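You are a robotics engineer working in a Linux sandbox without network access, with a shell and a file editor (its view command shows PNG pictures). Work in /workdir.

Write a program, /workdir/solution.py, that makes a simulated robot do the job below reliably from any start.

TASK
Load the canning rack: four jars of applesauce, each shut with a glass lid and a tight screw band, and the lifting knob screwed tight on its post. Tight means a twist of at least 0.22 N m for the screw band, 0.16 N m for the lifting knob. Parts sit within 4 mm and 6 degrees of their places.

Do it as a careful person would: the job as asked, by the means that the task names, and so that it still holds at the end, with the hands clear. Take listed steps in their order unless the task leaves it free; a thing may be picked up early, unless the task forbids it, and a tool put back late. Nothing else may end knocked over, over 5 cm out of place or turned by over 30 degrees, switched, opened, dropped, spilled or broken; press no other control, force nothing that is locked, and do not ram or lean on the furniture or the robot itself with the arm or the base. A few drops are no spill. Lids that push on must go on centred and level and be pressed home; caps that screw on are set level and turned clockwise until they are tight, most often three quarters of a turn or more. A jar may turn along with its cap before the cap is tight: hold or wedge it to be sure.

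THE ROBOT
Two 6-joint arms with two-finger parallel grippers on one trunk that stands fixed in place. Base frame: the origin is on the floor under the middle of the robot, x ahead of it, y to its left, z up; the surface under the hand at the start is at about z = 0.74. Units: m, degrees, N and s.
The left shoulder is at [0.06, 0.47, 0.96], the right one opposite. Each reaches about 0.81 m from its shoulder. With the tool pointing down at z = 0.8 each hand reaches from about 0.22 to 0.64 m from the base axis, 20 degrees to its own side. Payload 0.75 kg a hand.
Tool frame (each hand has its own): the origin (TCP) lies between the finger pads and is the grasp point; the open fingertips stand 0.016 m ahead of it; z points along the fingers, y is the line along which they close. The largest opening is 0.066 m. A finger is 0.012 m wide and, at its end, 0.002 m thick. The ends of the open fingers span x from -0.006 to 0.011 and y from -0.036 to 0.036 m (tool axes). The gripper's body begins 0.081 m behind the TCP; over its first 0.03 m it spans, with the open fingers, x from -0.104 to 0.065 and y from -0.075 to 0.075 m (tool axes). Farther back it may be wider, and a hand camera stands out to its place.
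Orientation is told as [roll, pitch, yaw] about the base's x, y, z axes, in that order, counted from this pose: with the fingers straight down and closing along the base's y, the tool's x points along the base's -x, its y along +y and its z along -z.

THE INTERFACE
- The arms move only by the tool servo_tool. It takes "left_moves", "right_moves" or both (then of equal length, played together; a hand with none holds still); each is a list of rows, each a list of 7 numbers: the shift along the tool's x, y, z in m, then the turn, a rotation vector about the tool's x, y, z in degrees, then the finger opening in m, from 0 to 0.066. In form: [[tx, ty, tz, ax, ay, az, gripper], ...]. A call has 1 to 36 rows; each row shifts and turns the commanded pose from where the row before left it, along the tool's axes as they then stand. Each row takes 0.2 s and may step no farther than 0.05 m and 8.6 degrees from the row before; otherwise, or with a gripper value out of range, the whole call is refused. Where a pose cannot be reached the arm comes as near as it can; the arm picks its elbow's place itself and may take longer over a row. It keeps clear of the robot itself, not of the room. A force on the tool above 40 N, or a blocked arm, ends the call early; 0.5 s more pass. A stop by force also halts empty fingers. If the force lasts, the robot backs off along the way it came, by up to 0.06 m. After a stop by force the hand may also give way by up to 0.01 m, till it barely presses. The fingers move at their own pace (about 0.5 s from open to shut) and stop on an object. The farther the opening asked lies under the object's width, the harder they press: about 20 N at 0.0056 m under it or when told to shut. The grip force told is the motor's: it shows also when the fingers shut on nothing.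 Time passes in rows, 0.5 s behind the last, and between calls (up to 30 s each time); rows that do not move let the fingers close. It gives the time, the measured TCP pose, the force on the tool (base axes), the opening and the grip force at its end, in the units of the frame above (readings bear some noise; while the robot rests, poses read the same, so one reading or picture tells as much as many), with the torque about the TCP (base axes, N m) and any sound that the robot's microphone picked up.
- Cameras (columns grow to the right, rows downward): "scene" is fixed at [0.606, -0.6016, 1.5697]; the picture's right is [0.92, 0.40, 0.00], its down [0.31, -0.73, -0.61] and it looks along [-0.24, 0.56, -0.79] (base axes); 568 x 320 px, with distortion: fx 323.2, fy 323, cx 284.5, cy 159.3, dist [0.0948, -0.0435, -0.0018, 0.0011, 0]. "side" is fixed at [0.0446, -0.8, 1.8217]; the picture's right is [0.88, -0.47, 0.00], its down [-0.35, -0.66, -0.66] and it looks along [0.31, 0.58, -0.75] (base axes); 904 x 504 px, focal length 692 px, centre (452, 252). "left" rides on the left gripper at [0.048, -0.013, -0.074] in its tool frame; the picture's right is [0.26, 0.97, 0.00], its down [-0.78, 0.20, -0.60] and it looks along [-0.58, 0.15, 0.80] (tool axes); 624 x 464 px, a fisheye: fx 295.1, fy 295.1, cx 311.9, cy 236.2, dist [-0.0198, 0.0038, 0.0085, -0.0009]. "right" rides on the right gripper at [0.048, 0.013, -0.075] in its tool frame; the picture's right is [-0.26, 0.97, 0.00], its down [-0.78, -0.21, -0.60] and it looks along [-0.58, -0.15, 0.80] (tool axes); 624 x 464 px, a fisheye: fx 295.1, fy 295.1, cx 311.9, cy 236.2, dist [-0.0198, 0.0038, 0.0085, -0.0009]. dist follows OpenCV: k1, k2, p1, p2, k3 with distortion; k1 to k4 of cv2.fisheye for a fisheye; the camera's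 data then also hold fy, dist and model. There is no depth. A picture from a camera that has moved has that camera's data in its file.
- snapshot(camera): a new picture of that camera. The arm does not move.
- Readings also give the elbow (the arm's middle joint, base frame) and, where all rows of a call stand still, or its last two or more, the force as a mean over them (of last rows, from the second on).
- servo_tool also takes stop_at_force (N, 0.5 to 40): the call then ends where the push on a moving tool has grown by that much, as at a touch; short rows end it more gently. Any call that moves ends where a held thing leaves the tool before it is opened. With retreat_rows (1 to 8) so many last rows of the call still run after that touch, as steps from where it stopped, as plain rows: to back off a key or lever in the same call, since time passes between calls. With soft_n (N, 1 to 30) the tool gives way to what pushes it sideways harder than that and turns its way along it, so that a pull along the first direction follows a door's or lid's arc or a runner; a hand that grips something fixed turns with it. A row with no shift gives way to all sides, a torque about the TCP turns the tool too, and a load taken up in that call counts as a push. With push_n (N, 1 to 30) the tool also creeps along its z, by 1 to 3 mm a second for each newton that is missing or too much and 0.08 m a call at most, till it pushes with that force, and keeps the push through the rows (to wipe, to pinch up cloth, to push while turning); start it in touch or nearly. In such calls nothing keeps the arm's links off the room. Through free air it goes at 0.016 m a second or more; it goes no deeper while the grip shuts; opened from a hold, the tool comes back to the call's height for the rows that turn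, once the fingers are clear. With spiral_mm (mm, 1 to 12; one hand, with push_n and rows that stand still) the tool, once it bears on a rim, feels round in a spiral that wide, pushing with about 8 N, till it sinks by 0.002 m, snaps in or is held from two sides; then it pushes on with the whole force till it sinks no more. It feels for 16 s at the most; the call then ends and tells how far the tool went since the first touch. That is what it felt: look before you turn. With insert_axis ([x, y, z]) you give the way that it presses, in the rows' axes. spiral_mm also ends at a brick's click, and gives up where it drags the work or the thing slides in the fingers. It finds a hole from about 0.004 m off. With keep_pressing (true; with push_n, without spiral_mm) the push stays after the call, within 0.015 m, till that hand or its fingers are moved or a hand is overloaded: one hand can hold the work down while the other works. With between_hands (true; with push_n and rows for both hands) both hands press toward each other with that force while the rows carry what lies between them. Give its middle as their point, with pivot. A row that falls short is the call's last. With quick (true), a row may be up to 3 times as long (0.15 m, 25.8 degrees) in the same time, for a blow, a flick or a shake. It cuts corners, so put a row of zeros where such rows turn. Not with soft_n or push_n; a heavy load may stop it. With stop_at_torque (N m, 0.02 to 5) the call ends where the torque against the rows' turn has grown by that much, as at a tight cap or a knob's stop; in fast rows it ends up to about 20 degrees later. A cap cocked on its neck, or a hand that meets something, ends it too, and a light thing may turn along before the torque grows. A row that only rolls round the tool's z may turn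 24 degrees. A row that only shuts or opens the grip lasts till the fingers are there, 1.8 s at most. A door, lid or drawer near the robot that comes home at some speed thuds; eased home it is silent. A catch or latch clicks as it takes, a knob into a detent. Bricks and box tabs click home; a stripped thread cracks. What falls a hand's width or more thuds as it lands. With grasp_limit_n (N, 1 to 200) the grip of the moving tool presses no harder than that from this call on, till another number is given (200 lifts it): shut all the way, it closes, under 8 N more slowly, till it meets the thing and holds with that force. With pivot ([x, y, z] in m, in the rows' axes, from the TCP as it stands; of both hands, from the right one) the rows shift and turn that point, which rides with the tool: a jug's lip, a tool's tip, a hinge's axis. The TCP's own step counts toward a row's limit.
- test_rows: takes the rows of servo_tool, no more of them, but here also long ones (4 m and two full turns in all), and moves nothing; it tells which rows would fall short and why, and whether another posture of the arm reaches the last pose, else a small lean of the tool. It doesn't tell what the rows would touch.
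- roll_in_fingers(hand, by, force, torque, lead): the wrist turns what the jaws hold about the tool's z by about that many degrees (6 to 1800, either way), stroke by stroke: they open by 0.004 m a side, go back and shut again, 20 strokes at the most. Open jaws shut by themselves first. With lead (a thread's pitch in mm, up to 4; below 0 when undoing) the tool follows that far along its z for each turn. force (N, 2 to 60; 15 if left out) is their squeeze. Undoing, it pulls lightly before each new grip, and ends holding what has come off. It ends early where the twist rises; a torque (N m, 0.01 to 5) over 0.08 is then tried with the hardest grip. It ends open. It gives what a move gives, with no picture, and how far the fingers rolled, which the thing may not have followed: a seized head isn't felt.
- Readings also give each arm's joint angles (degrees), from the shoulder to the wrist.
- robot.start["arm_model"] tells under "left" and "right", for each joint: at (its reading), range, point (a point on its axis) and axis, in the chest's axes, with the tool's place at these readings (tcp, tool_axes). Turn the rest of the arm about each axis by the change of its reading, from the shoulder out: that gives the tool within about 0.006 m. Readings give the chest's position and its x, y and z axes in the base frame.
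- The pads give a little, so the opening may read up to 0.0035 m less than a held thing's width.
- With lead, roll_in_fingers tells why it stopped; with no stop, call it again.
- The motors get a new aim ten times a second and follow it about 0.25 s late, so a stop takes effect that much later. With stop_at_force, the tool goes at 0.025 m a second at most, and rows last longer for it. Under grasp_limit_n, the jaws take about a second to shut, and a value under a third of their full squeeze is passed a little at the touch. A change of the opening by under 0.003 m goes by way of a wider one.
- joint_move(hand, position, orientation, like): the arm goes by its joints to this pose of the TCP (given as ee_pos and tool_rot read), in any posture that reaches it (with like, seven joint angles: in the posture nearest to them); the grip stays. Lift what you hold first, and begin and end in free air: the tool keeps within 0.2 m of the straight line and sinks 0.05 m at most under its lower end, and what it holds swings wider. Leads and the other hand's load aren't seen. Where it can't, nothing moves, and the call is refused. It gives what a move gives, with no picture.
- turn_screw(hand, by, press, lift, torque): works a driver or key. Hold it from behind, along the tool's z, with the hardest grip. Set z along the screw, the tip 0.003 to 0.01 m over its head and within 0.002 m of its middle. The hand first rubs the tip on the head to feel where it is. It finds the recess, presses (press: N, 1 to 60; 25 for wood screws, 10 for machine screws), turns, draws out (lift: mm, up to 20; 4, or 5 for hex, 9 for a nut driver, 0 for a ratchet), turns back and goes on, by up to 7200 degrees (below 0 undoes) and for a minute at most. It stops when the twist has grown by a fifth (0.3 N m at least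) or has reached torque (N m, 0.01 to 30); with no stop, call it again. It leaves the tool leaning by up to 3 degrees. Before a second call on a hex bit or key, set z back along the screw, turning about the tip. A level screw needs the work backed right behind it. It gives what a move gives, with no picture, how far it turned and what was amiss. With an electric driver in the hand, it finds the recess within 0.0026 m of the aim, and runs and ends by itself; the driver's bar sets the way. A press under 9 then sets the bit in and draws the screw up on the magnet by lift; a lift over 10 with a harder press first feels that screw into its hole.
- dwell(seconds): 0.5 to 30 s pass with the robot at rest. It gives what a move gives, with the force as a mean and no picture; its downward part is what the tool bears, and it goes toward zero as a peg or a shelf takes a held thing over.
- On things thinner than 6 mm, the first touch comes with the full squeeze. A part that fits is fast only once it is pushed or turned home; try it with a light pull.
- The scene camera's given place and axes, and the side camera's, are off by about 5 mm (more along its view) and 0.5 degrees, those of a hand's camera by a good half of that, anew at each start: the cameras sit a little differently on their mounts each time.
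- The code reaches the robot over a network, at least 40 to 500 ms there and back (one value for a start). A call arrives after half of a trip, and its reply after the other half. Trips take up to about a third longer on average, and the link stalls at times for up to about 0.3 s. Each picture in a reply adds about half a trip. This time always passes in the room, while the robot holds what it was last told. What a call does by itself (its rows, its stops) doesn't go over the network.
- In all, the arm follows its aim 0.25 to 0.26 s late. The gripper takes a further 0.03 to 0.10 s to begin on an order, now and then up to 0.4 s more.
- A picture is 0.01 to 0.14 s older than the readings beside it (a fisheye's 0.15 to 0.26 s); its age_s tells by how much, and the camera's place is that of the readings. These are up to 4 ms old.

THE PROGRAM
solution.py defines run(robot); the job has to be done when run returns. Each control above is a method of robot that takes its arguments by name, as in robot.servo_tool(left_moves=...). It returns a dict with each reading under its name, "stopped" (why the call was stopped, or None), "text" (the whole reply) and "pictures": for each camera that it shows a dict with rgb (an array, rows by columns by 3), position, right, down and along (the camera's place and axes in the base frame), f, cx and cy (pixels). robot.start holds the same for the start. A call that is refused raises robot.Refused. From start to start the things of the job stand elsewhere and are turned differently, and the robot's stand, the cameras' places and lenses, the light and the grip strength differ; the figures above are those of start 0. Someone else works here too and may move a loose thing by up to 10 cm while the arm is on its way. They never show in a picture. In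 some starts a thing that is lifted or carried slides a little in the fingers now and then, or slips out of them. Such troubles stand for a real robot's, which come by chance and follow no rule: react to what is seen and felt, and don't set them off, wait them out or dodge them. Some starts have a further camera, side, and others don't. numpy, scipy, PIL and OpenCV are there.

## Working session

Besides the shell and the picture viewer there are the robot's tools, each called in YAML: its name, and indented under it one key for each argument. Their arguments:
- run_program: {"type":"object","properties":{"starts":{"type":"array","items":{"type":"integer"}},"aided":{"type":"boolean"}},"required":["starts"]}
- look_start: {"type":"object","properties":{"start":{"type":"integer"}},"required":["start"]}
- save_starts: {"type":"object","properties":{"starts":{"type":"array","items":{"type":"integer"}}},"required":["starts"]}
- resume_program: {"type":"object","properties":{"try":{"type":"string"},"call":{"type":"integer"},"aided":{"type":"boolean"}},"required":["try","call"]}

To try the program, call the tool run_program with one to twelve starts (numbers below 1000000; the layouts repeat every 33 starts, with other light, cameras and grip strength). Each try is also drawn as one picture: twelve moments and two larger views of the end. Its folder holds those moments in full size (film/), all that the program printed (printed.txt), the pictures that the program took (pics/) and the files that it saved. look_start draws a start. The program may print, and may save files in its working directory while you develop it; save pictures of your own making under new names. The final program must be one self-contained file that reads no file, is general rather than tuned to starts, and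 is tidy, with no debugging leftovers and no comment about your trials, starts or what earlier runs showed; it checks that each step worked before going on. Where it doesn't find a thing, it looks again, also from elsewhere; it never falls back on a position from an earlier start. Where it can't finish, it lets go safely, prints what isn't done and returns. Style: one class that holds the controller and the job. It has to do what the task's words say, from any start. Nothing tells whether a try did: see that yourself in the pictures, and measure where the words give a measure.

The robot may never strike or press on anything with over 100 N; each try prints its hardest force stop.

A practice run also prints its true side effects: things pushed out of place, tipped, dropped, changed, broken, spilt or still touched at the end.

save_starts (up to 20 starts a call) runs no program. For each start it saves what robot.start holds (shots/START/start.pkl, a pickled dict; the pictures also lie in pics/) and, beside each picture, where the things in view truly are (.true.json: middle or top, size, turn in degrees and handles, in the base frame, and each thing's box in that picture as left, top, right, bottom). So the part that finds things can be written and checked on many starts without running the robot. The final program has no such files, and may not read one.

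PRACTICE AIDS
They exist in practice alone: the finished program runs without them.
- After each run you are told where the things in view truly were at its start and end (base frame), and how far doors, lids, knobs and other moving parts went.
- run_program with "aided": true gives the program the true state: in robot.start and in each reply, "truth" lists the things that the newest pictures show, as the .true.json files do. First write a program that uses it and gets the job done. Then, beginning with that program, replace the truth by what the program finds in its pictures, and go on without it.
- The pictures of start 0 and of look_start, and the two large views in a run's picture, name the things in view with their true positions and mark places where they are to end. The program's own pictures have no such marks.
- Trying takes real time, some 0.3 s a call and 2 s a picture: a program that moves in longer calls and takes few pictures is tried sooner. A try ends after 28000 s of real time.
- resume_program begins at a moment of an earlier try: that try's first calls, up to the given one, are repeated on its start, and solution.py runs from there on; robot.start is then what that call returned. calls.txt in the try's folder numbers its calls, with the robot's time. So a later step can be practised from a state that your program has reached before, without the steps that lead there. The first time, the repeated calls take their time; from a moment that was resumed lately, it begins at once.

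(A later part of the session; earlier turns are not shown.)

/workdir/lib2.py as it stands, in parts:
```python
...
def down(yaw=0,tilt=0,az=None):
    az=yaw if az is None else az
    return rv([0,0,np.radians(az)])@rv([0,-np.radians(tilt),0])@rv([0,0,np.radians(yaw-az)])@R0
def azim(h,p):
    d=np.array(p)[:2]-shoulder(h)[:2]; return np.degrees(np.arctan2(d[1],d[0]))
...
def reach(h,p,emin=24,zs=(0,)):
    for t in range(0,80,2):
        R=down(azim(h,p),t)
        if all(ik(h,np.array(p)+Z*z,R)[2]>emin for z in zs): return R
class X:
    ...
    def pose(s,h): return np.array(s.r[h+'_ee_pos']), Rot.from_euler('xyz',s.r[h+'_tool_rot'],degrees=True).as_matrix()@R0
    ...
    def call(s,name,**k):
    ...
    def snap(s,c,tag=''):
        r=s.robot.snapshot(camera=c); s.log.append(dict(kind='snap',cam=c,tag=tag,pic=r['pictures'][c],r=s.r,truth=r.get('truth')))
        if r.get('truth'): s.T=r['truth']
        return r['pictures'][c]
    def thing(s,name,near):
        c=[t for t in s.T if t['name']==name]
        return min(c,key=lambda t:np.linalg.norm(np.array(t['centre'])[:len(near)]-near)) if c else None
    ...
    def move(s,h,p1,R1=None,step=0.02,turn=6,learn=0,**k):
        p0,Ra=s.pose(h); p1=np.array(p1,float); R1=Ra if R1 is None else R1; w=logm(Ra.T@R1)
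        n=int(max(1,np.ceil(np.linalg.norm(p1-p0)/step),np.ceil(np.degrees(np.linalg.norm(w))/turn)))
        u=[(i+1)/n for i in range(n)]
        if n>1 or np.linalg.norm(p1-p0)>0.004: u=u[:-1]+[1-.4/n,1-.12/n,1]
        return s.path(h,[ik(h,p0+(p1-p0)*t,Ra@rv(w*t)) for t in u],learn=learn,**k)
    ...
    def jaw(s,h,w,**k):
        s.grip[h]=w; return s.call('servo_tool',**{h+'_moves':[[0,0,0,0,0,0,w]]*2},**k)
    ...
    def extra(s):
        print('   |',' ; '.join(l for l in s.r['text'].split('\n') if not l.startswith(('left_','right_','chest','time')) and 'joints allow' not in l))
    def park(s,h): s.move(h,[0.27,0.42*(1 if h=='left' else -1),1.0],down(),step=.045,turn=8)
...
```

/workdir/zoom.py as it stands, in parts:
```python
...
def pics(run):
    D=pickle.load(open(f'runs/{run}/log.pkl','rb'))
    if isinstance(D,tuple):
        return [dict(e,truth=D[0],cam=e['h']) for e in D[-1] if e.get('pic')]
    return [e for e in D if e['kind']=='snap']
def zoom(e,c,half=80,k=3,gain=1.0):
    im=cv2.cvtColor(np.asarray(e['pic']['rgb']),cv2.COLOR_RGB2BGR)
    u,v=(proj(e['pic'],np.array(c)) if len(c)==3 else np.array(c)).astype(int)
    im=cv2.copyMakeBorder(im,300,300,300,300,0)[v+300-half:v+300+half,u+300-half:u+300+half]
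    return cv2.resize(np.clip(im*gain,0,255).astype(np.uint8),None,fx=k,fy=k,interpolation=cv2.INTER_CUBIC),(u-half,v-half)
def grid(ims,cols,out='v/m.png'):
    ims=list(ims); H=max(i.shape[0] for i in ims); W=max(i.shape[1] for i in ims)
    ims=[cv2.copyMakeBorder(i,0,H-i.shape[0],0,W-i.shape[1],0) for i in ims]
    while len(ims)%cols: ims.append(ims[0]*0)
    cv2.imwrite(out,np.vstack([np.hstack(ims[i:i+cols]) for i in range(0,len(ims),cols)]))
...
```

resume_program:
  try: "runs/019_start1"
  call: 153
  aided: true

```text
start 1: the program ran to its end; ended at 309 s after 50 calls; force stops 0; side effects: can knob is still touched; picture: runs/020_start1/film.png
truly, at the start (base frame, m): canning rack middle [0.534, -0.001, 0.798], turned -90.0 degrees; preserving jar middle [0.525, 0.194, 0.774], turned 85.0 degrees; glass lid middle [0.355, -0.405, 0.746], turned -174.0 degrees; preserving jar middle [0.368, -0.01, 0.774], turned 177.0 degrees; glass lid middle [0.333, -0.218, 0.754], turned -96.0 degrees; preserving jar middle [0.437, 0.19, 0.774], turned -146.0 degrees; glass lid middle [0.501, -0.212, 0.754], turned 82.0 degrees; preserving jar middle [0.681, 0.195, 0.774], turned -171.0 degrees; glass lid middle [0.568, -0.212, 0.754], turned -111.0 degrees; screw band middle [0.345, -0.315, 0.75], turned 112.0 degrees; screw band middle [0.45, -0.357, 0.75], turned 31.0 degrees; screw band middle [0.668, -0.357, 0.75], turned 165.0 degrees; screw band middle [0.562, -0.323, 0.75], turned 160.0 degrees; lifting knob middle [0.349, 0.069, 0.757], turned 164.0 degrees; lid board middle [0.463, -0.207, 0.744], turned 82.0 degrees; gear head middle [0.448, -0.435, 0.766], turned -90.0 degrees
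truly, at the end (base frame, m): canning rack middle [0.496, 0.111, 0.798], turned -92.0 degrees; preserving jar middle [0.501, -0.154, 0.769], turned -3.0 degrees; glass lid middle [0.355, -0.405, 0.746], turned -174.0 degrees; preserving jar middle [0.542, 0.062, 0.779], turned 157.0 degrees; glass lid middle [0.333, -0.218, 0.754], turned -96.0 degrees; preserving jar middle [0.423, 0.221, 0.774], turned -138.0 degrees; glass lid middle [0.501, -0.213, 0.754], turned 82.0 degrees; preserving jar middle [0.545, 0.156, 0.779], turned -170.0 degrees; glass lid middle [0.568, -0.212, 0.754], turned -111.0 degrees; screw band middle [0.345, -0.315, 0.75], turned 112.0 degrees; screw band middle [0.45, -0.357, 0.75], turned 31.0 degrees; screw band middle [0.668, -0.357, 0.75], turned 165.0 degrees; screw band middle [0.562, -0.323, 0.75], turned 160.0 degrees; lifting knob middle [0.496, 0.111, 0.866], turned 93.0 degrees; gear head middle [0.448, -0.435, 0.766], turned -90.0 degrees; mashing paddle middle [0.405, -0.518, 0.757], turned 110.0 degrees
78.0 0 r [0.496, 0.112] -92.0 rel 90.0
down [0.497, 0.11, 0.8842] -39.3 [5.9, -3.8, 1.5] T -0.03 k [0.496, 0.111, 0.871] 178.0 0 r [0.496, 0.112] -92.0 rel 90.0
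down [0.4966, 0.1102, 0.8814] -39.2 [-11.3, 9.4, 0.1] T -0.01 k [0.496, 0.112, 0.868] 178.0 0 r [0.496, 0.112] -93.0 rel 89.0
cw [0.4963, 0.11, 0.881] -92.5 [-1.7, 1.0, 8.3] T 0.07 k [0.496, 0.112, 0.868] 125.0 0 r [0.496, 0.112] -93.0 rel 142.0
cw [0.4961, 0.1101, 0.8805] -146.6 [-3.5, 1.3, 5.2] T 0.03 k [0.496, 0.112, 0.868] 71.0 0 r [0.496, 0.112] -93.0 rel 196.0
cw [0.4963, 0.1104, 0.8801] 159.1 [-1.5, 1.0, 7.1] T 0.08 k [0.496, 0.112, 0.868] 17.0 0 r [0.496, 0.112] -92.0 rel 251.0
regrip [0.4964, 0.1112, 0.882] 118.4 [4.4, -5.0, 12.8] T -0.03 k [0.496, 0.111, 0.868] 19.0 0 r [0.496, 0.111] -92.0 rel 249.0
cw [0.4969, 0.1113, 0.8817] 65.5 [-6.5, 5.0, 5.2] T 0.06 k [0.496, 0.111, 0.867] -34.0 0 r [0.496, 0.111] -92.0 rel 302.0
cw [0.4974, 0.1105, 0.8813] 11.4 [-5.2, 4.1, 3.8] T 0.06 k [0.496, 0.111, 0.867] -88.0 0 r [0.496, 0.111] -92.0 rel 356.0
cw [0.4972, 0.11, 0.8813] -42.6 [-5.2, 3.7, 2.4] T 0.06 k [0.496, 0.111, 0.867] -142.0 0 r [0.496, 0.111] -92.0 rel 50.0
cw [0.4967, 0.1098, 0.8809] -96.5 [4.4, -5.0, 15.6] T 0.06 k [0.496, 0.111, 0.867] 164.0 0 r [0.496, 0.111] -92.0 rel 104.0
cw [0.496, 0.1098, 0.8803] -150.6 [-2.5, 1.6, 9.0] T 0.05 k [0.496, 0.111, 0.867] 111.0 0 r [0.496, 0.111] -92.0 rel 157.0
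cw [0.4963, 0.1101, 0.88] 155.4 [4.2, -3.3, 14.0] T 0.07 k [0.497, 0.111, 0.867] 57.0 0 r [0.497, 0.111] -92.0 rel 211.0
regrip [0.4961, 0.1111, 0.8794] 114.4 [2.3, -1.3, 11.9] T -0.04 k [0.496, 0.111, 0.867] 57.0 0 r [0.496, 0.111] -92.0 rel 211.0
cw [0.4973, 0.1113, 0.8793] 61.5 [2.9, -2.2, 9.9] T 0.08 k [0.496, 0.111, 0.867] 3.0 0 r [0.496, 0.111] -92.0 rel 265.0
cw [0.4978, 0.1103, 0.8787] 7.7 [-5.8, 5.4, 1.8] T 0.06 k [0.496, 0.111, 0.866] -50.0 0 r [0.496, 0.111] -92.0 rel 318.0
cw [0.4976, 0.1092, 0.8781] -46.7 [8.4, -7.4, 11.7] T 0.08 k [0.496, 0.111, 0.866] -105.0 0 r [0.496, 0.111] -92.0 rel 13.0
cw [0.4963, 0.1086, 0.878] -100.7 [-3.5, 2.6, 3.4] T 0.01 k [0.496, 0.111, 0.866] -159.0 0 r [0.496, 0.111] -92.0 rel 67.0
cw [0.4954, 0.1093, 0.8774] -154.6 [1.8, -3.0, 11.1] T 0.06 k [0.496, 0.111, 0.866] 147.0 0 r [0.496, 0.111] -92.0 rel 121.0
cw [0.4957, 0.1103, 0.877] 151.0 [4.5, -4.4, 13.9] T 0.02 k [0.497, 0.111, 0.866] 93.0 0 r [0.497, 0.111] -92.0 rel 175.0
regrip [0.4958, 0.1109, 0.8788] 110.5 [0.0, 1.1, 9.7] T 0.03 k [0.496, 0.111, 0.866] 93.0 0 r [0.496, 0.111] -92.0 rel 175.0
```

```bash
cd /workdir && tail -1 runs/020_start1/calls.txt; cat > exp12.py <<'E'
def main(x):
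    h='left'; C=[.496,.112]
    def sh(tag):
        x.snap(h,tag); r=x.r; b=x.thing(K,C); j=x.thing(RK,C)
        print(tag,r['time'],r['left_ee_pos'],r['left_tool_rot'][2],r['left_contact_force'],'T',r['left_wrist_torque'][2],'k',b['centre'],b['yaw'],b['tilt'],'r',j['centre'][:2],j['yaw'],'rel',(j['yaw']-b['yaw'])%360)
    sh('0')
    for i in range(4):
        x.call('roll_in_fingers',hand=h,by=360,force=25,torque=.22,lead=1); x.extra(); sh('roll')
E
cat lib2.py exp12.py > solution.py
```

```text
203 308.6 s snapshot
```

resume_program:
  try: "runs/020_start1"
  call: 203
  aided: true

```text
start 1: the program ran to its end; ended at 517 s after 9 calls; force stops 0; side effects: can knob is still touched; picture: runs/021_start1/film.png
truly, at the start (base frame, m): canning rack middle [0.534, -0.001, 0.798], turned -90.0 degrees; preserving jar middle [0.525, 0.194, 0.774], turned 85.0 degrees; glass lid middle [0.355, -0.405, 0.746], turned -174.0 degrees; preserving jar middle [0.368, -0.01, 0.774], turned 177.0 degrees; glass lid middle [0.333, -0.218, 0.754], turned -96.0 degrees; preserving jar middle [0.437, 0.19, 0.774], turned -146.0 degrees; glass lid middle [0.501, -0.212, 0.754], turned 82.0 degrees; preserving jar middle [0.681, 0.195, 0.774], turned -171.0 degrees; glass lid middle [0.568, -0.212, 0.754], turned -111.0 degrees; screw band middle [0.345, -0.315, 0.75], turned 112.0 degrees; screw band middle [0.45, -0.357, 0.75], turned 31.0 degrees; screw band middle [0.668, -0.357, 0.75], turned 165.0 degrees; screw band middle [0.562, -0.323, 0.75], turned 160.0 degrees; lifting knob middle [0.349, 0.069, 0.757], turned 164.0 degrees; lid board middle [0.463, -0.207, 0.744], turned 82.0 degrees; gear head middle [0.448, -0.435, 0.766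], turned -90.0 degrees
truly, at the end (base frame, m): canning rack middle [0.494, 0.11, 0.798], turned -95.0 degrees; preserving jar middle [0.501, -0.154, 0.769], turned -3.0 degrees; glass lid middle [0.355, -0.405, 0.746], turned -174.0 degrees; preserving jar middle [0.538, 0.058, 0.779], turned 154.0 degrees; glass lid middle [0.333, -0.218, 0.754], turned -96.0 degrees; preserving jar middle [0.421, 0.224, 0.774], turned -137.0 degrees; glass lid middle [0.501, -0.213, 0.754], turned 82.0 degrees; preserving jar middle [0.545, 0.153, 0.779], turned -173.0 degrees; glass lid middle [0.568, -0.212, 0.754], turned -111.0 degrees; screw band middle [0.345, -0.315, 0.75], turned 112.0 degrees; screw band middle [0.45, -0.357, 0.75], turned 31.0 degrees; screw band middle [0.668, -0.357, 0.75], turned 165.0 degrees; screw band middle [0.562, -0.323, 0.75], turned 160.0 degrees; lifting knob middle [0.494, 0.11, 0.864], turned 43.0 degrees; gear head middle [0.448, -0.435, 0.766], turned -90.0 degrees; mashing paddle middle [0.405, -0.518, 0.757], turned 110.0 degrees
0 308.7 [0.496, 0.1112, 0.8788] 110.5 [-0.3, 0.6, 11.1] T -0.05 k [0.496, 0.111, 0.866] 97.0 0 r [0.496, 0.111] -92.0 rel 171.0
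   | stops so far: 1, the hardest at 50 N ; fingers rolled: 360.0 ; strokes: 5
roll 344.4 [0.4928, 0.1088, 0.8799] -69.2 [4.0, -4.9, 0.4] T 0.01 k [0.492, 0.111, 0.865] 98.0 0 r [0.492, 0.111] -94.0 rel 168.0
  STOP the grip shut on nothing
   | stops so far: 1, the hardest at 50 N ; fingers rolled: 174.0 ; strokes: 5 ; stopped: the grip shut on nothing
roll 420.5 [0.4926, 0.1083, 0.8305] -138.9 [2.0, -1.4, 3.1] T 0.01 k [0.493, 0.11, 0.864] -72.0 0 r [0.493, 0.11] -94.0 rel 338.0
   | stops so far: 1, the hardest at 50 N ; fingers rolled: 169.0 ; strokes: 3
roll 481.2 [0.4948, 0.1069, 0.8158] 145.8 [0.5, -0.1, 1.1] T 0.03 k [0.492, 0.11, 0.864] 121.0 0 r [0.492, 0.11] -94.0 rel 145.0
  STOP the arm has no room for the strokes
   | stops so far: 1, the hardest at 50 N ; fingers rolled: 79.0 ; strokes: 4 ; stopped: the arm has no room for the strokes
roll 517.2 [0.4926, 0.109, 0.8142] 165.6 [0.0, -0.7, 0.3] T 0.02 k [0.494, 0.11, 0.864] 43.0 0 r [0.494, 0.11] -95.0 rel 222.0
```

```bash
cd /workdir; cat > exp12.py <<'E'
def main(x):
    h='left'; C=[.496,.112]
    def sh(tag):
        x.snap(h,tag); r=x.r; b=x.thing(K,C); j=x.thing(RK,C)
        print(tag,r['left_ee_pos'],r['left_joint angles'][6],r['left_contact_force'],'T',r['left_wrist_torque'][2],r['left_grip_width'],'k',b['centre'][2],b['yaw'],'r',j['centre'][:2],j['yaw'],'rel',(j['yaw']-b['yaw'])%360)
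    sh('0'); x.call('servo_tool',left_moves=[[0,0,-0.008,0,0,0,0]]*2+[[0,0,0,0,0,0,0]]); sh('ease')
    for k in range(6):
        for i in range(2):
            r=x.call('servo_tool',left_moves=[[0,0,0.0,0,0,16,0]]*10,stop_at_torque=.15); sh('cw')
            if r['stopped']: break
        if r['stopped']: break
        x.call('servo_tool',left_moves=[[0,0,0,0,0,0,.05]]*1+[[0,0,0,0,0,-20,.05]]*16+[[0,0,0,0,0,0,0]]*2)
    for i in range(5): x.call('servo_tool',left_moves=[[0,0,0.0,0,0,2.5,0]]*2); sh('cw5')
E
cat lib2.py exp12.py > solution.py
```

```text
(no output)
```

resume_program:
  try: "runs/020_start1"
  call: 203
  aided: true

```text
start 1: the program ran to its end; ended at 362 s after 35 calls; force stops 0; side effects: can knob is still touched; picture: runs/022_start1/film.png
truly, at the start (base frame, m): canning rack middle [0.534, -0.001, 0.798], turned -90.0 degrees; preserving jar middle [0.525, 0.194, 0.774], turned 85.0 degrees; glass lid middle [0.355, -0.405, 0.746], turned -174.0 degrees; preserving jar middle [0.368, -0.01, 0.774], turned 177.0 degrees; glass lid middle [0.333, -0.218, 0.754], turned -96.0 degrees; preserving jar middle [0.437, 0.19, 0.774], turned -146.0 degrees; glass lid middle [0.501, -0.212, 0.754], turned 82.0 degrees; preserving jar middle [0.681, 0.195, 0.774], turned -171.0 degrees; glass lid middle [0.568, -0.212, 0.754], turned -111.0 degrees; screw band middle [0.345, -0.315, 0.75], turned 112.0 degrees; screw band middle [0.45, -0.357, 0.75], turned 31.0 degrees; screw band middle [0.668, -0.357, 0.75], turned 165.0 degrees; screw band middle [0.562, -0.323, 0.75], turned 160.0 degrees; lifting knob middle [0.349, 0.069, 0.757], turned 164.0 degrees; lid board middle [0.463, -0.207, 0.744], turned 82.0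 degrees; gear head middle [0.448, -0.435, 0.766], turned -90.0 degrees
truly, at the end (base frame, m): canning rack middle [0.495, 0.114, 0.798], turned -107.0 degrees; preserving jar middle [0.501, -0.154, 0.769], turned -3.0 degrees; glass lid middle [0.355, -0.405, 0.746], turned -174.0 degrees; preserving jar middle [0.526, 0.055, 0.779], turned 142.0 degrees; glass lid middle [0.333, -0.218, 0.754], turned -96.0 degrees; preserving jar middle [0.421, 0.224, 0.774], turned -137.0 degrees; glass lid middle [0.501, -0.213, 0.754], turned 82.0 degrees; preserving jar middle [0.554, 0.145, 0.779], turned 175.0 degrees; glass lid middle [0.568, -0.212, 0.754], turned -111.0 degrees; screw band middle [0.345, -0.315, 0.75], turned 112.0 degrees; screw band middle [0.45, -0.357, 0.75], turned 31.0 degrees; screw band middle [0.668, -0.357, 0.75], turned 165.0 degrees; screw band middle [0.562, -0.323, 0.75], turned 160.0 degrees; lifting knob middle [0.495, 0.114, 0.862], turned 163.0 degrees; gear head middle [0.448, -0.435, 0.766], turned -90.0 degrees; mashing paddle middle [0.405, -0.518, 0.757], turned 110.0 degrees
0 [0.4961, 0.1112, 0.8789] 150.0 [-0.8, 1.6, 10.1] T -0.07 0.0342 k 0.866 97.0 r [0.496, 0.111] -92.0 rel 171.0
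ease [0.4953, 0.1119, 0.8796] 150.0 [-8.5, 7.1, -8.0] T 0.0 0.0342 k 0.866 97.0 r [0.495, 0.112] -93.0 rel 170.0
cw [0.494, 0.1111, 0.8786] -9.3 [-8.2, 5.9, -4.2] T 0.0 0.0342 k 0.866 -63.0 r [0.492, 0.113] -95.0 rel 328.0
cw [0.4933, 0.1115, 0.8784] -169.0 [0.8, -1.1, -0.1] T 0.05 0.0342 k 0.865 138.0 r [0.494, 0.112] -94.0 rel 128.0
cw [0.4941, 0.1109, 0.8805] -9.5 [7.6, -7.2, 6.6] T 0.06 0.0342 k 0.865 -20.0 r [0.493, 0.112] -94.0 rel 286.0
cw [0.4941, 0.1117, 0.8804] -169.3 [-0.7, -0.2, 0.6] T 0.06 0.0342 k 0.864 -179.0 r [0.494, 0.113] -95.0 rel 84.0
cw [0.4943, 0.1118, 0.8825] -9.0 [-7.1, 6.2, 0.2] T 0.03 0.0338 k 0.864 20.0 r [0.494, 0.112] -95.0 rel 245.0
cw [0.4955, 0.1111, 0.883] -169.3 [7.6, -7.9, 7.9] T 0.05 0.0337 k 0.863 -140.0 r [0.494, 0.112] -95.0 rel 45.0
cw [0.4942, 0.1117, 0.8821] -9.2 [-9.3, 5.8, 0.3] T 0.03 0.0342 k 0.863 60.0 r [0.494, 0.112] -95.0 rel 205.0
cw [0.4946, 0.1112, 0.8821] -169.2 [-0.9, -1.7, 0.8] T 0.03 0.0338 k 0.862 -99.0 r [0.493, 0.113] -95.0 rel 4.0
  STOP stopped in row 8 (left hand): the torque grew by the amount asked; the commanded pose is now the measured one
cw [0.4939, 0.1114, 0.8818] 61.5 [0.7, -0.4, 1.4] T -0.3 0.0337 k 0.862 -176.0 r [0.494, 0.113] -96.0 rel 80.0
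cw5 [0.4939, 0.1114, 0.8818] 59.4 [0.7, -0.2, 2.4] T 0.28 0.0337 k 0.862 -178.0 r [0.494, 0.113] -96.0 rel 82.0
cw5 [0.4939, 0.1115, 0.8819] 54.3 [1.4, -1.8, 2.4] T 0.31 0.0337 k 0.862 177.0 r [0.494, 0.113] -96.0 rel 87.0
cw5 [0.4939, 0.1119, 0.8819] 49.4 [-4.8, 4.3, -0.8] T 0.34 0.0337 k 0.862 172.0 r [0.494, 0.113] -99.0 rel 89.0
cw5 [0.4942, 0.112, 0.8819] 44.9 [3.6, -4.4, 3.8] T 0.52 0.0338 k 0.862 168.0 r [0.494, 0.113] -103.0 rel 89.0
cw5 [0.4947, 0.1122, 0.8818] 40.0 [5.3, -6.2, 5.5] T 0.57 0.0338 k 0.862 163.0 r [0.495, 0.114] -107.0 rel 90.0
```

```bash
cd /workdir
cat > exp13.py <<'E'
def main(x):
    T=[]
    for c in ('scene','left','right'):
        x.snap(c,'start'); T+=[t for t in x.T if not any(o['centre']==t['centre'] for o in T)]
    for h in sorted(('left','right'),key=lambda h:-abs(x.pose(h)[0][1])): x.park(h)
    for h,s in (('left',1),('right',-1)):
        for p,t in (((.36,.26*s,1.0),0),((.52,.26*s,1.0),15),((.48,.08*s,1.0),20),((.33,.03*s,1.0),0)):
            x.move(h,p,down(azim(h,p)/2,t),step=.045,turn=8); x.snap(h,'survey'); T+=[t for t in x.T if not any(o['centre']==t['centre'] for o in T)]
            if t==15:
                x.jaw(h,0.0); x.snap(h,'shut'); x.jaw(h,0.03); x.snap(h,'half'); x.jaw(h,.066)
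        x.park(h)
    rack=[t for t in T if t['name']==RK][0]; C=np.array(rack['centre'][:2])
    for h,s in (('left',1),('right',-1)):
        todo=[(t['name'],np.array(t['centre'][:2]),t['foot_top_z'][1] if t['name']!=Ld else t['centre'][2]+.012) for t in T if t['name'] in (J,Ld,B,K) and (t['centre'][1]>0.02)==(s>0)]
        todo+=[('well',C+[dx,.047*s],.812) for dx in (.047,-.047)]+[('post',C,.865)]
        for name,c,top in todo:
            R=reach(h,[*c,top+.02],zs=(0,.05))
            if R is None: continue
            x.move(h,[*c,max(.92,top+.09)],R,step=.045,turn=8)
            x.move(h,[*c,top+.06],R,learn=.8); x.snap(h,'hi '+name)
            x.move(h,[*c,top+.026],R); x.snap(h,'lo '+name)
            x.move(h,[*c,max(.92,top+.09)],R,step=.045)
        x.park(h)
    pickle.dump(T,open('T.pkl','wb'))
E
cat lib2.py exp13.py > solution.py; df -h . | tail -1; du -sh runs
```

```text
/dev/vda        252G  2.2G   80G   3% /
591M	runs
```

run_program:
  starts: [204,307,410,513,616,719,822,925]
  aided: true

```text
start 204: the program ran to its end; ended at 237 s after 149 calls; force stops 0; side effects: none; picture: runs/023_start204/film.png
truly, at the start (base frame, m): canning rack middle [0.523, 0.019, 0.798], turned -92.0 degrees; preserving jar middle [0.33, 0.23, 0.774], turned -49.0 degrees; glass lid middle [0.367, 0.01, 0.746], turned 127.0 degrees; preserving jar middle [0.473, 0.182, 0.774], turned -85.0 degrees; glass lid middle [0.42, -0.2, 0.754], turned -25.0 degrees; preserving jar middle [0.557, 0.179, 0.774], turned -103.0 degrees; glass lid middle [0.344, -0.069, 0.746], turned 101.0 degrees; preserving jar middle [0.644, 0.211, 0.774], turned 30.0 degrees; glass lid middle [0.569, -0.192, 0.754], turned -3.0 degrees; screw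 band middle [0.376, -0.293, 0.75], turned -72.0 degrees; screw band middle [0.638, -0.311, 0.75], turned -164.0 degrees; screw band middle [0.463, -0.287, 0.75], turned -168.0 degrees; screw band middle [0.552, -0.303, 0.75], turned 2.0 degrees; lifting knob middle [0.34, 0.131, 0.757], turned 71.0 degrees; lid board middle [0.535, -0.175, 0.744], turned 96.0 degrees; gear head middle [0.448, -0.385, 0.766], turned -90.0 degrees
truly, at the end (base frame, m): canning rack middle [0.523, 0.019, 0.798], turned -92.0 degrees; preserving jar middle [0.33, 0.23, 0.774], turned -49.0 degrees; glass lid middle [0.367, 0.01, 0.746], turned 127.0 degrees; preserving jar middle [0.473, 0.182, 0.774], turned -85.0 degrees; glass lid middle [0.42, -0.2, 0.754], turned -25.0 degrees; preserving jar middle [0.557, 0.179, 0.774], turned -103.0 degrees; glass lid middle [0.344, -0.069, 0.746], turned 101.0 degrees; preserving jar middle [0.644, 0.211, 0.774], turned 30.0 degrees; glass lid middle [0.569, -0.192, 0.754], turned -3.0 degrees; screw band middle [0.376, -0.293, 0.75], turned -72.0 degrees; screw band middle [0.638, -0.311, 0.75], turned -164.0 degrees; screw band middle [0.463, -0.287, 0.75], turned -168.0 degrees; screw band middle [0.552, -0.303, 0.75], turned 2.0 degrees; lifting knob middle [0.34, 0.131, 0.757], turned 71.0 degrees; mashing paddle middle [0.405, -0.468, 0.757], turned 110.0 degrees; gear head middle [0.448, -0.385, 0.766], turned -90.0 degrees

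start 307: the program ran to its end; ended at 240 s after 149 calls; force stops 0; side effects: none; picture: runs/023_start307/film.png
truly, at the start (base frame, m): canning rack middle [0.541, 0.099, 0.798], turned -86.0 degrees; preserving jar middle [0.376, 0.29, 0.774], turned -169.0 degrees; glass lid middle [0.34, 0.005, 0.746], turned -136.0 degrees; preserving jar middle [0.387, 0.399, 0.774], turned 142.0 degrees; glass lid middle [0.335, -0.265, 0.746], turned -97.0 degrees; preserving jar middle [0.637, 0.33, 0.774], turned -179.0 degrees; glass lid middle [0.367, 0.095, 0.746], turned -128.0 degrees; preserving jar middle [0.536, 0.263, 0.774], turned -85.0 degrees; glass lid middle [0.625, -0.067, 0.754], turned 90.0 degrees; screw band middle [0.362, -0.185, 0.75], turned 80.0 degrees; screw band middle [0.452, -0.192, 0.75], turned -41.0 degrees; screw band middle [0.547, -0.203, 0.75], turned 102.0 degrees; screw band middle [0.636, -0.239, 0.75], turned 169.0 degrees; lifting knob middle [0.343, 0.186, 0.757], turned 21.0 degrees; lid board middle [0.508, -0.067, 0.744], turned 90.0 degrees; gear head middle [0.448, -0.285, 0.766], turned -90.0 degrees
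truly, at the end (base frame, m): canning rack middle [0.541, 0.099, 0.798], turned -86.0 degrees; preserving jar middle [0.376, 0.29, 0.774], turned -169.0 degrees; glass lid middle [0.34, 0.005, 0.746], turned -136.0 degrees; preserving jar middle [0.387, 0.399, 0.774], turned 142.0 degrees; glass lid middle [0.335, -0.265, 0.746], turned -97.0 degrees; preserving jar middle [0.637, 0.33, 0.774], turned -179.0 degrees; glass lid middle [0.367, 0.095, 0.746], turned -128.0 degrees; preserving jar middle [0.536, 0.263, 0.774], turned -85.0 degrees; glass lid middle [0.625, -0.067, 0.754], turned 90.0 degrees; screw band middle [0.362, -0.185, 0.75], turned 80.0 degrees; screw band middle [0.452, -0.192, 0.75], turned -41.0 degrees; screw band middle [0.547, -0.203, 0.75], turned 102.0 degrees; screw band middle [0.636, -0.239, 0.75], turned 169.0 degrees; lifting knob middle [0.343, 0.186, 0.757], turned 21.0 degrees; drive rod middle [0.373, -0.575, 0.787], turned 90.0 degrees; mashing paddle middle [0.405, -0.368, 0.757], turned 110.0 degrees

start 410: the program ran to its end; ended at 246 s after 149 calls; force stops 0; side effects: none; picture: runs/023_start410/film.png
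truly, at the start (base frame, m): canning rack middle [0.54, 0.05, 0.798], turned -95.0 degrees; preserving jar middle [0.375, 0.243, 0.774], turned 81.0 degrees; glass lid middle [0.383, -0.118, 0.754], turned -73.0 degrees; preserving jar middle [0.414, 0.335, 0.774], turned 177.0 degrees; glass lid middle [0.494, -0.125, 0.754], turned 93.0 degrees; preserving jar middle [0.645, 0.218, 0.774], turned -108.0 degrees; glass lid middle [0.339, 0.052, 0.746], turned 158.0 degrees; preserving jar middle [0.544, 0.258, 0.774], turned -83.0 degrees; glass lid middle [0.383, -0.213, 0.746], turned 20.0 degrees; screw band middle [0.346, -0.298, 0.75], turned -98.0 degrees; screw band middle [0.455, -0.217, 0.75], turned 90.0 degrees; screw band middle [0.539, -0.241, 0.75], turned 86.0 degrees; screw band middle [0.7, -0.248, 0.75], turned 155.0 degrees; lifting knob middle [0.652, 0.3, 0.757], turned -49.0 degrees; gear head middle [0.448, -0.335, 0.766], turned -90.0 degrees; lid board middle [0.533, -0.123, 0.744], turned 93.0 degrees
truly, at the end (base frame, m): canning rack middle [0.54, 0.05, 0.798], turned -95.0 degrees; preserving jar middle [0.375, 0.243, 0.774], turned 81.0 degrees; glass lid middle [0.383, -0.118, 0.754], turned -73.0 degrees; preserving jar middle [0.414, 0.335, 0.774], turned 177.0 degrees; glass lid middle [0.494, -0.125, 0.754], turned 93.0 degrees; preserving jar middle [0.645, 0.218, 0.774], turned -108.0 degrees; glass lid middle [0.339, 0.052, 0.746], turned 158.0 degrees; preserving jar middle [0.544, 0.258, 0.774], turned -83.0 degrees; glass lid middle [0.383, -0.213, 0.746], turned 20.0 degrees; screw band middle [0.346, -0.298, 0.75], turned -98.0 degrees; screw band middle [0.455, -0.217, 0.75], turned 90.0 degrees; screw band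 middle [0.539, -0.241, 0.75], turned 86.0 degrees; screw band middle [0.7, -0.248, 0.75], turned 155.0 degrees; lifting knob middle [0.652, 0.3, 0.757], turned -49.0 degrees; mashing paddle middle [0.405, -0.418, 0.757], turned 110.0 degrees; gear head middle [0.448, -0.335, 0.766], turned -90.0 degrees

start 513: the program ran to its end; ended at 243 s after 149 calls; force stops 0; side effects: none; picture: runs/023_start513/film.png
truly, at the start (base frame, m): canning rack middle [0.471, -0.042, 0.798], turned -91.0 degrees; preserving jar middle [0.362, 0.12, 0.774], turned 103.0 degrees; glass lid middle [0.311, -0.129, 0.746], turned -112.0 degrees; preserving jar middle [0.325, 0.218, 0.774], turned 24.0 degrees; glass lid middle [0.311, -0.386, 0.746], turned 103.0 degrees; preserving jar middle [0.472, 0.118, 0.774], turned -116.0 degrees; glass lid middle [0.497, -0.217, 0.754], turned 90.0 degrees; preserving jar middle [0.473, 0.206, 0.774], turned 5.0 degrees; glass lid middle [0.595, -0.212, 0.754], turned -116.0 degrees; screw band middle [0.296, -0.303, 0.75], turned -18.0 degrees; screw band middle [0.398, -0.323, 0.75], turned 173.0 degrees; screw band middle [0.56, -0.301, 0.75], turned 77.0 degrees; screw band middle [0.675, -0.311, 0.75], turned -76.0 degrees; lifting knob middle [0.294, -0.009, 0.757], turned 62.0 degrees; lid board middle [0.458, -0.217, 0.744], turned 90.0 degrees; motor unit middle [0.508, -0.43, 0.8], turned -90.0 degrees
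truly, at the end (base frame, m): canning rack middle [0.471, -0.042, 0.798], turned -91.0 degrees; preserving jar middle [0.362, 0.12, 0.774], turned 103.0 degrees; glass lid middle [0.311, -0.129, 0.746], turned -112.0 degrees; preserving jar middle [0.325, 0.218, 0.774], turned 24.0 degrees; glass lid middle [0.311, -0.386, 0.746], turned 103.0 degrees; preserving jar middle [0.472, 0.118, 0.774], turned -116.0 degrees; glass lid middle [0.497, -0.217, 0.754], turned 90.0 degrees; preserving jar middle [0.473, 0.206, 0.774], turned 5.0 degrees; glass lid middle [0.595, -0.212, 0.754], turned -116.0 degrees; screw band middle [0.296, -0.303, 0.75], turned -18.0 degrees; screw band middle [0.398, -0.323, 0.75], turned 173.0 degrees; screw band middle [0.56, -0.301, 0.75], turned 77.0 degrees; screw band middle [0.675, -0.311, 0.75], turned -76.0 degrees; lifting knob middle [0.294, -0.009, 0.757], turned 62.0 degrees; gear head middle [0.398, -0.435, 0.766], turned -90.0 degrees; mashing paddle middle [0.355, -0.518, 0.757], turned 110.0 degrees

start 616: the program ran to its end; ended at 234 s after 149 calls; force stops 0; side effects: none; picture: runs/023_start616/film.png
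truly, at the start (base frame, m): canning rack middle [0.501, -0.053, 0.798], turned -85.0 degrees; preserving jar middle [0.467, 0.13, 0.774], turned -148.0 degrees; glass lid middle [0.29, -0.168, 0.746], turned -128.0 degrees; preserving jar middle [0.294, 0.099, 0.774], turned 167.0 degrees; glass lid middle [0.303, -0.065, 0.746], turned 27.0 degrees; preserving jar middle [0.578, 0.132, 0.774], turned -179.0 degrees; glass lid middle [0.44, -0.255, 0.754], turned 164.0 degrees; preserving jar middle [0.354, 0.185, 0.774], turned -168.0 degrees; glass lid middle [0.605, -0.23, 0.754], turned 169.0 degrees; screw band middle [0.318, -0.344, 0.75], turned 149.0 degrees; screw band middle [0.413, -0.351, 0.75], turned -54.0 degrees; screw band middle [0.724, -0.328, 0.75], turned 35.0 degrees; screw band middle [0.566, -0.353, 0.75], turned 91.0 degrees; lifting knob middle [0.29, 0.013, 0.757], turned 115.0 degrees; lid board middle [0.462, -0.232, 0.744], turned 89.0 degrees; gear head middle [0.398, -0.435, 0.766], turned -90.0 degrees
truly, at the end (base frame, m): canning rack middle [0.501, -0.053, 0.798], turned -85.0 degrees; preserving jar middle [0.467, 0.13, 0.774], turned -148.0 degrees; glass lid middle [0.29, -0.168, 0.746], turned -128.0 degrees; preserving jar middle [0.294, 0.099, 0.774], turned 167.0 degrees; glass lid middle [0.303, -0.065, 0.746], turned 27.0 degrees; preserving jar middle [0.578, 0.132, 0.774], turned -179.0 degrees; glass lid middle [0.44, -0.255, 0.754], turned 164.0 degrees; preserving jar middle [0.354, 0.185, 0.774], turned -168.0 degrees; glass lid middle [0.605, -0.23, 0.754], turned 169.0 degrees; screw band middle [0.318, -0.344, 0.75], turned 149.0 degrees; screw band middle [0.413, -0.351, 0.75], turned -54.0 degrees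; screw band middle [0.724, -0.328, 0.75], turned 35.0 degrees; screw band middle [0.566, -0.353, 0.75], turned 91.0 degrees; lifting knob middle [0.29, 0.013, 0.757], turned 115.0 degrees; gear head middle [0.398, -0.435, 0.766], turned -90.0 degrees; mashing paddle middle [0.355, -0.518, 0.757], turned 110.0 degrees

start 719: the program ran to its end; ended at 264 s after 149 calls; force stops 0; side effects: none; picture: runs/023_start719/film.png
truly, at the start (base frame, m): canning rack middle [0.535, 0.006, 0.798], turned -90.0 degrees; preserving jar middle [0.492, 0.298, 0.774], turned -150.0 degrees; glass lid middle [0.363, 0.082, 0.746], turned 112.0 degrees; preserving jar middle [0.405, 0.213, 0.774], turned 177.0 degrees; glass lid middle [0.702, -0.334, 0.746], turned 1.0 degrees; preserving jar middle [0.564, 0.168, 0.774], turned -142.0 degrees; glass lid middle [0.616, -0.169, 0.754], turned 140.0 degrees; preserving jar middle [0.599, 0.267, 0.774], turned -25.0 degrees; glass lid middle [0.351, -0.187, 0.754], turned -130.0 degrees; screw band middle [0.338, -0.272, 0.75], turned -6.0 degrees; screw band middle [0.438, -0.268, 0.75], turned 91.0 degrees; screw band middle [0.606, -0.283, 0.75], turned 140.0 degrees; screw band middle [0.359, -0.361, 0.75], turned -63.0 degrees; lifting knob middle [0.394, -0.079, 0.757], turned 168.0 degrees; gear head middle [0.448, -0.385, 0.766], turned -90.0 degrees; lid board middle [0.499, -0.162, 0.744], turned 93.0 degrees
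truly, at the end (base frame, m): canning rack middle [0.535, 0.006, 0.798], turned -90.0 degrees; preserving jar middle [0.492, 0.298, 0.774], turned -150.0 degrees; glass lid middle [0.363, 0.082, 0.746], turned 112.0 degrees; preserving jar middle [0.405, 0.213, 0.774], turned 177.0 degrees; glass lid middle [0.702, -0.334, 0.746], turned 1.0 degrees; preserving jar middle [0.564, 0.168, 0.774], turned -142.0 degrees; glass lid middle [0.616, -0.169, 0.754], turned 140.0 degrees; preserving jar middle [0.599, 0.267, 0.774], turned -25.0 degrees; glass lid middle [0.351, -0.187, 0.754], turned -130.0 degrees; screw band middle [0.338, -0.272, 0.75], turned -6.0 degrees; screw band middle [0.438, -0.268, 0.75], turned 91.0 degrees; screw band middle [0.606, -0.283, 0.75], turned 140.0 degrees; screw band middle [0.359, -0.361, 0.75], turned -63.0 degrees; lifting knob middle [0.394, -0.079, 0.757], turned 168.0 degrees; mashing paddle middle [0.405, -0.468, 0.757], turned 110.0 degrees; gear head middle [0.448, -0.385, 0.766], turned -90.0 degrees

start 822: the program ran to its end; ended at 262 s after 149 calls; force stops 0; side effects: none; picture: runs/023_start822/film.png
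truly, at the start (base frame, m): canning rack middle [0.469, -0.047, 0.798], turned -91.0 degrees; preserving jar middle [0.422, 0.117, 0.774], turned 97.0 degrees; glass lid middle [0.35, -0.223, 0.754], turned 87.0 degrees; preserving jar middle [0.307, 0.147, 0.774], turned -145.0 degrees; glass lid middle [0.415, -0.209, 0.754], turned 89.0 degrees; preserving jar middle [0.595, 0.13, 0.774], turned -140.0 degrees; glass lid middle [0.493, -0.21, 0.754], turned 89.0 degrees; preserving jar middle [0.445, 0.215, 0.774], turned -113.0 degrees; glass lid middle [0.598, -0.211, 0.754], turned 90.0 degrees; screw band middle [0.319, -0.338, 0.75], turned -16.0 degrees; screw band middle [0.408, -0.326, 0.75], turned 104.0 degrees; screw band middle [0.49, -0.32, 0.75], turned 85.0 degrees; screw band middle [0.721, -0.243, 0.75], turned -166.0 degrees; lifting knob middle [0.281, -0.122, 0.757], turned -40.0 degrees; lid board middle [0.454, -0.21, 0.744], turned 89.0 degrees; gear head middle [0.398, -0.435, 0.766], turned -90.0 degrees
truly, at the end (base frame, m): canning rack middle [0.469, -0.047, 0.798], turned -91.0 degrees; preserving jar middle [0.422, 0.117, 0.774], turned 97.0 degrees; glass lid middle [0.35, -0.223, 0.754], turned 87.0 degrees; preserving jar middle [0.307, 0.147, 0.774], turned -145.0 degrees; glass lid middle [0.415, -0.209, 0.754], turned 89.0 degrees; preserving jar middle [0.595, 0.13, 0.774], turned -140.0 degrees; glass lid middle [0.493, -0.21, 0.754], turned 89.0 degrees; preserving jar middle [0.445, 0.215, 0.774], turned -113.0 degrees; glass lid middle [0.598, -0.211, 0.754], turned 90.0 degrees; screw band middle [0.319, -0.338, 0.75], turned -16.0 degrees; screw band middle [0.408, -0.326, 0.75], turned 104.0 degrees; screw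 band middle [0.49, -0.32, 0.75], turned 85.0 degrees; screw band middle [0.74, -0.294, 0.75], turned -165.0 degrees; lifting knob middle [0.281, -0.122, 0.757], turned -40.0 degrees; gear head middle [0.398, -0.435, 0.766], turned -90.0 degrees; mashing paddle middle [0.355, -0.518, 0.757], turned 110.0 degrees

start 925: the program ran to its end; ended at 241 s after 149 calls; force stops 0; side effects: none; picture: runs/023_start925/film.png
truly, at the start (base frame, m): canning rack middle [0.534, -0.001, 0.798], turned -90.0 degrees; preserving jar middle [0.525, 0.194, 0.774], turned 85.0 degrees; glass lid middle [0.355, -0.405, 0.746], turned -174.0 degrees; preserving jar middle [0.368, -0.01, 0.774], turned 177.0 degrees; glass lid middle [0.333, -0.218, 0.754], turned -96.0 degrees; preserving jar middle [0.437, 0.19, 0.774], turned -146.0 degrees; glass lid middle [0.501, -0.212, 0.754], turned 82.0 degrees; preserving jar middle [0.681, 0.195, 0.774], turned -171.0 degrees; glass lid middle [0.568, -0.212, 0.754], turned -111.0 degrees; screw band middle [0.345, -0.315, 0.75], turned 112.0 degrees; screw band middle [0.45, -0.357, 0.75], turned 31.0 degrees; screw band middle [0.668, -0.357, 0.75], turned 165.0 degrees; screw band middle [0.562, -0.323, 0.75], turned 160.0 degrees; lifting knob middle [0.349, 0.069, 0.757], turned 164.0 degrees; motor unit middle [0.558, -0.43, 0.8], turned -90.0 degrees; gear head middle [0.448, -0.435, 0.766], turned -90.0 degrees
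truly, at the end (base frame, m): canning rack middle [0.534, -0.001, 0.798], turned -90.0 degrees; preserving jar middle [0.525, 0.194, 0.774], turned 85.0 degrees; glass lid middle [0.355, -0.405, 0.746], turned -174.0 degrees; preserving jar middle [0.368, -0.01, 0.774], turned 177.0 degrees; glass lid middle [0.333, -0.218, 0.754], turned -96.0 degrees; preserving jar middle [0.437, 0.19, 0.774], turned -146.0 degrees; glass lid middle [0.501, -0.212, 0.754], turned 82.0 degrees; preserving jar middle [0.681, 0.195, 0.774], turned -171.0 degrees; glass lid middle [0.568, -0.212, 0.754], turned -111.0 degrees; screw band middle [0.345, -0.315, 0.75], turned 112.0 degrees; screw band middle [0.45, -0.357, 0.75], turned 31.0 degrees; screw band middle [0.668, -0.357, 0.75], turned 165.0 degrees; screw band middle [0.562, -0.323, 0.75], turned 160.0 degrees; lifting knob middle [0.349, 0.069, 0.757], turned 164.0 degrees; gear head middle [0.448, -0.435, 0.766], turned -90.0 degrees; mashing paddle middle [0.405, -0.518, 0.757], turned 110.0 degrees
```

```bash
cd /workdir
python - <<'E'
from zoom import *
S=[204,307,410,513,616,719,822,925]
ims=[]
for s in S:
    P=[e for e in pics(f'023_start{s}') if e['tag']=='survey']
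    print(s,[e['r'][e['cam']+'_finger_force'] for e in pics(f'023_start{s}') if e['tag']=='shut'])
    for i in (0,5):
        ims.append(cv2.resize(cv2.cvtColor(P[i]['pic']['rgb'],cv2.COLOR_RGB2BGR),None,fx=.78,fy=.78,interpolation=cv2.INTER_AREA))
grid(ims,4)
E
```

```text
204 [20.8, 20.8]
307 [25.3, 25.7]
410 [25.7, 26.0]
513 [22.2, 21.5]
616 [23.8, 23.5]
719 [25.4, 25.2]
822 [23.2, 23.4]
925 [25.7, 26.0]
```

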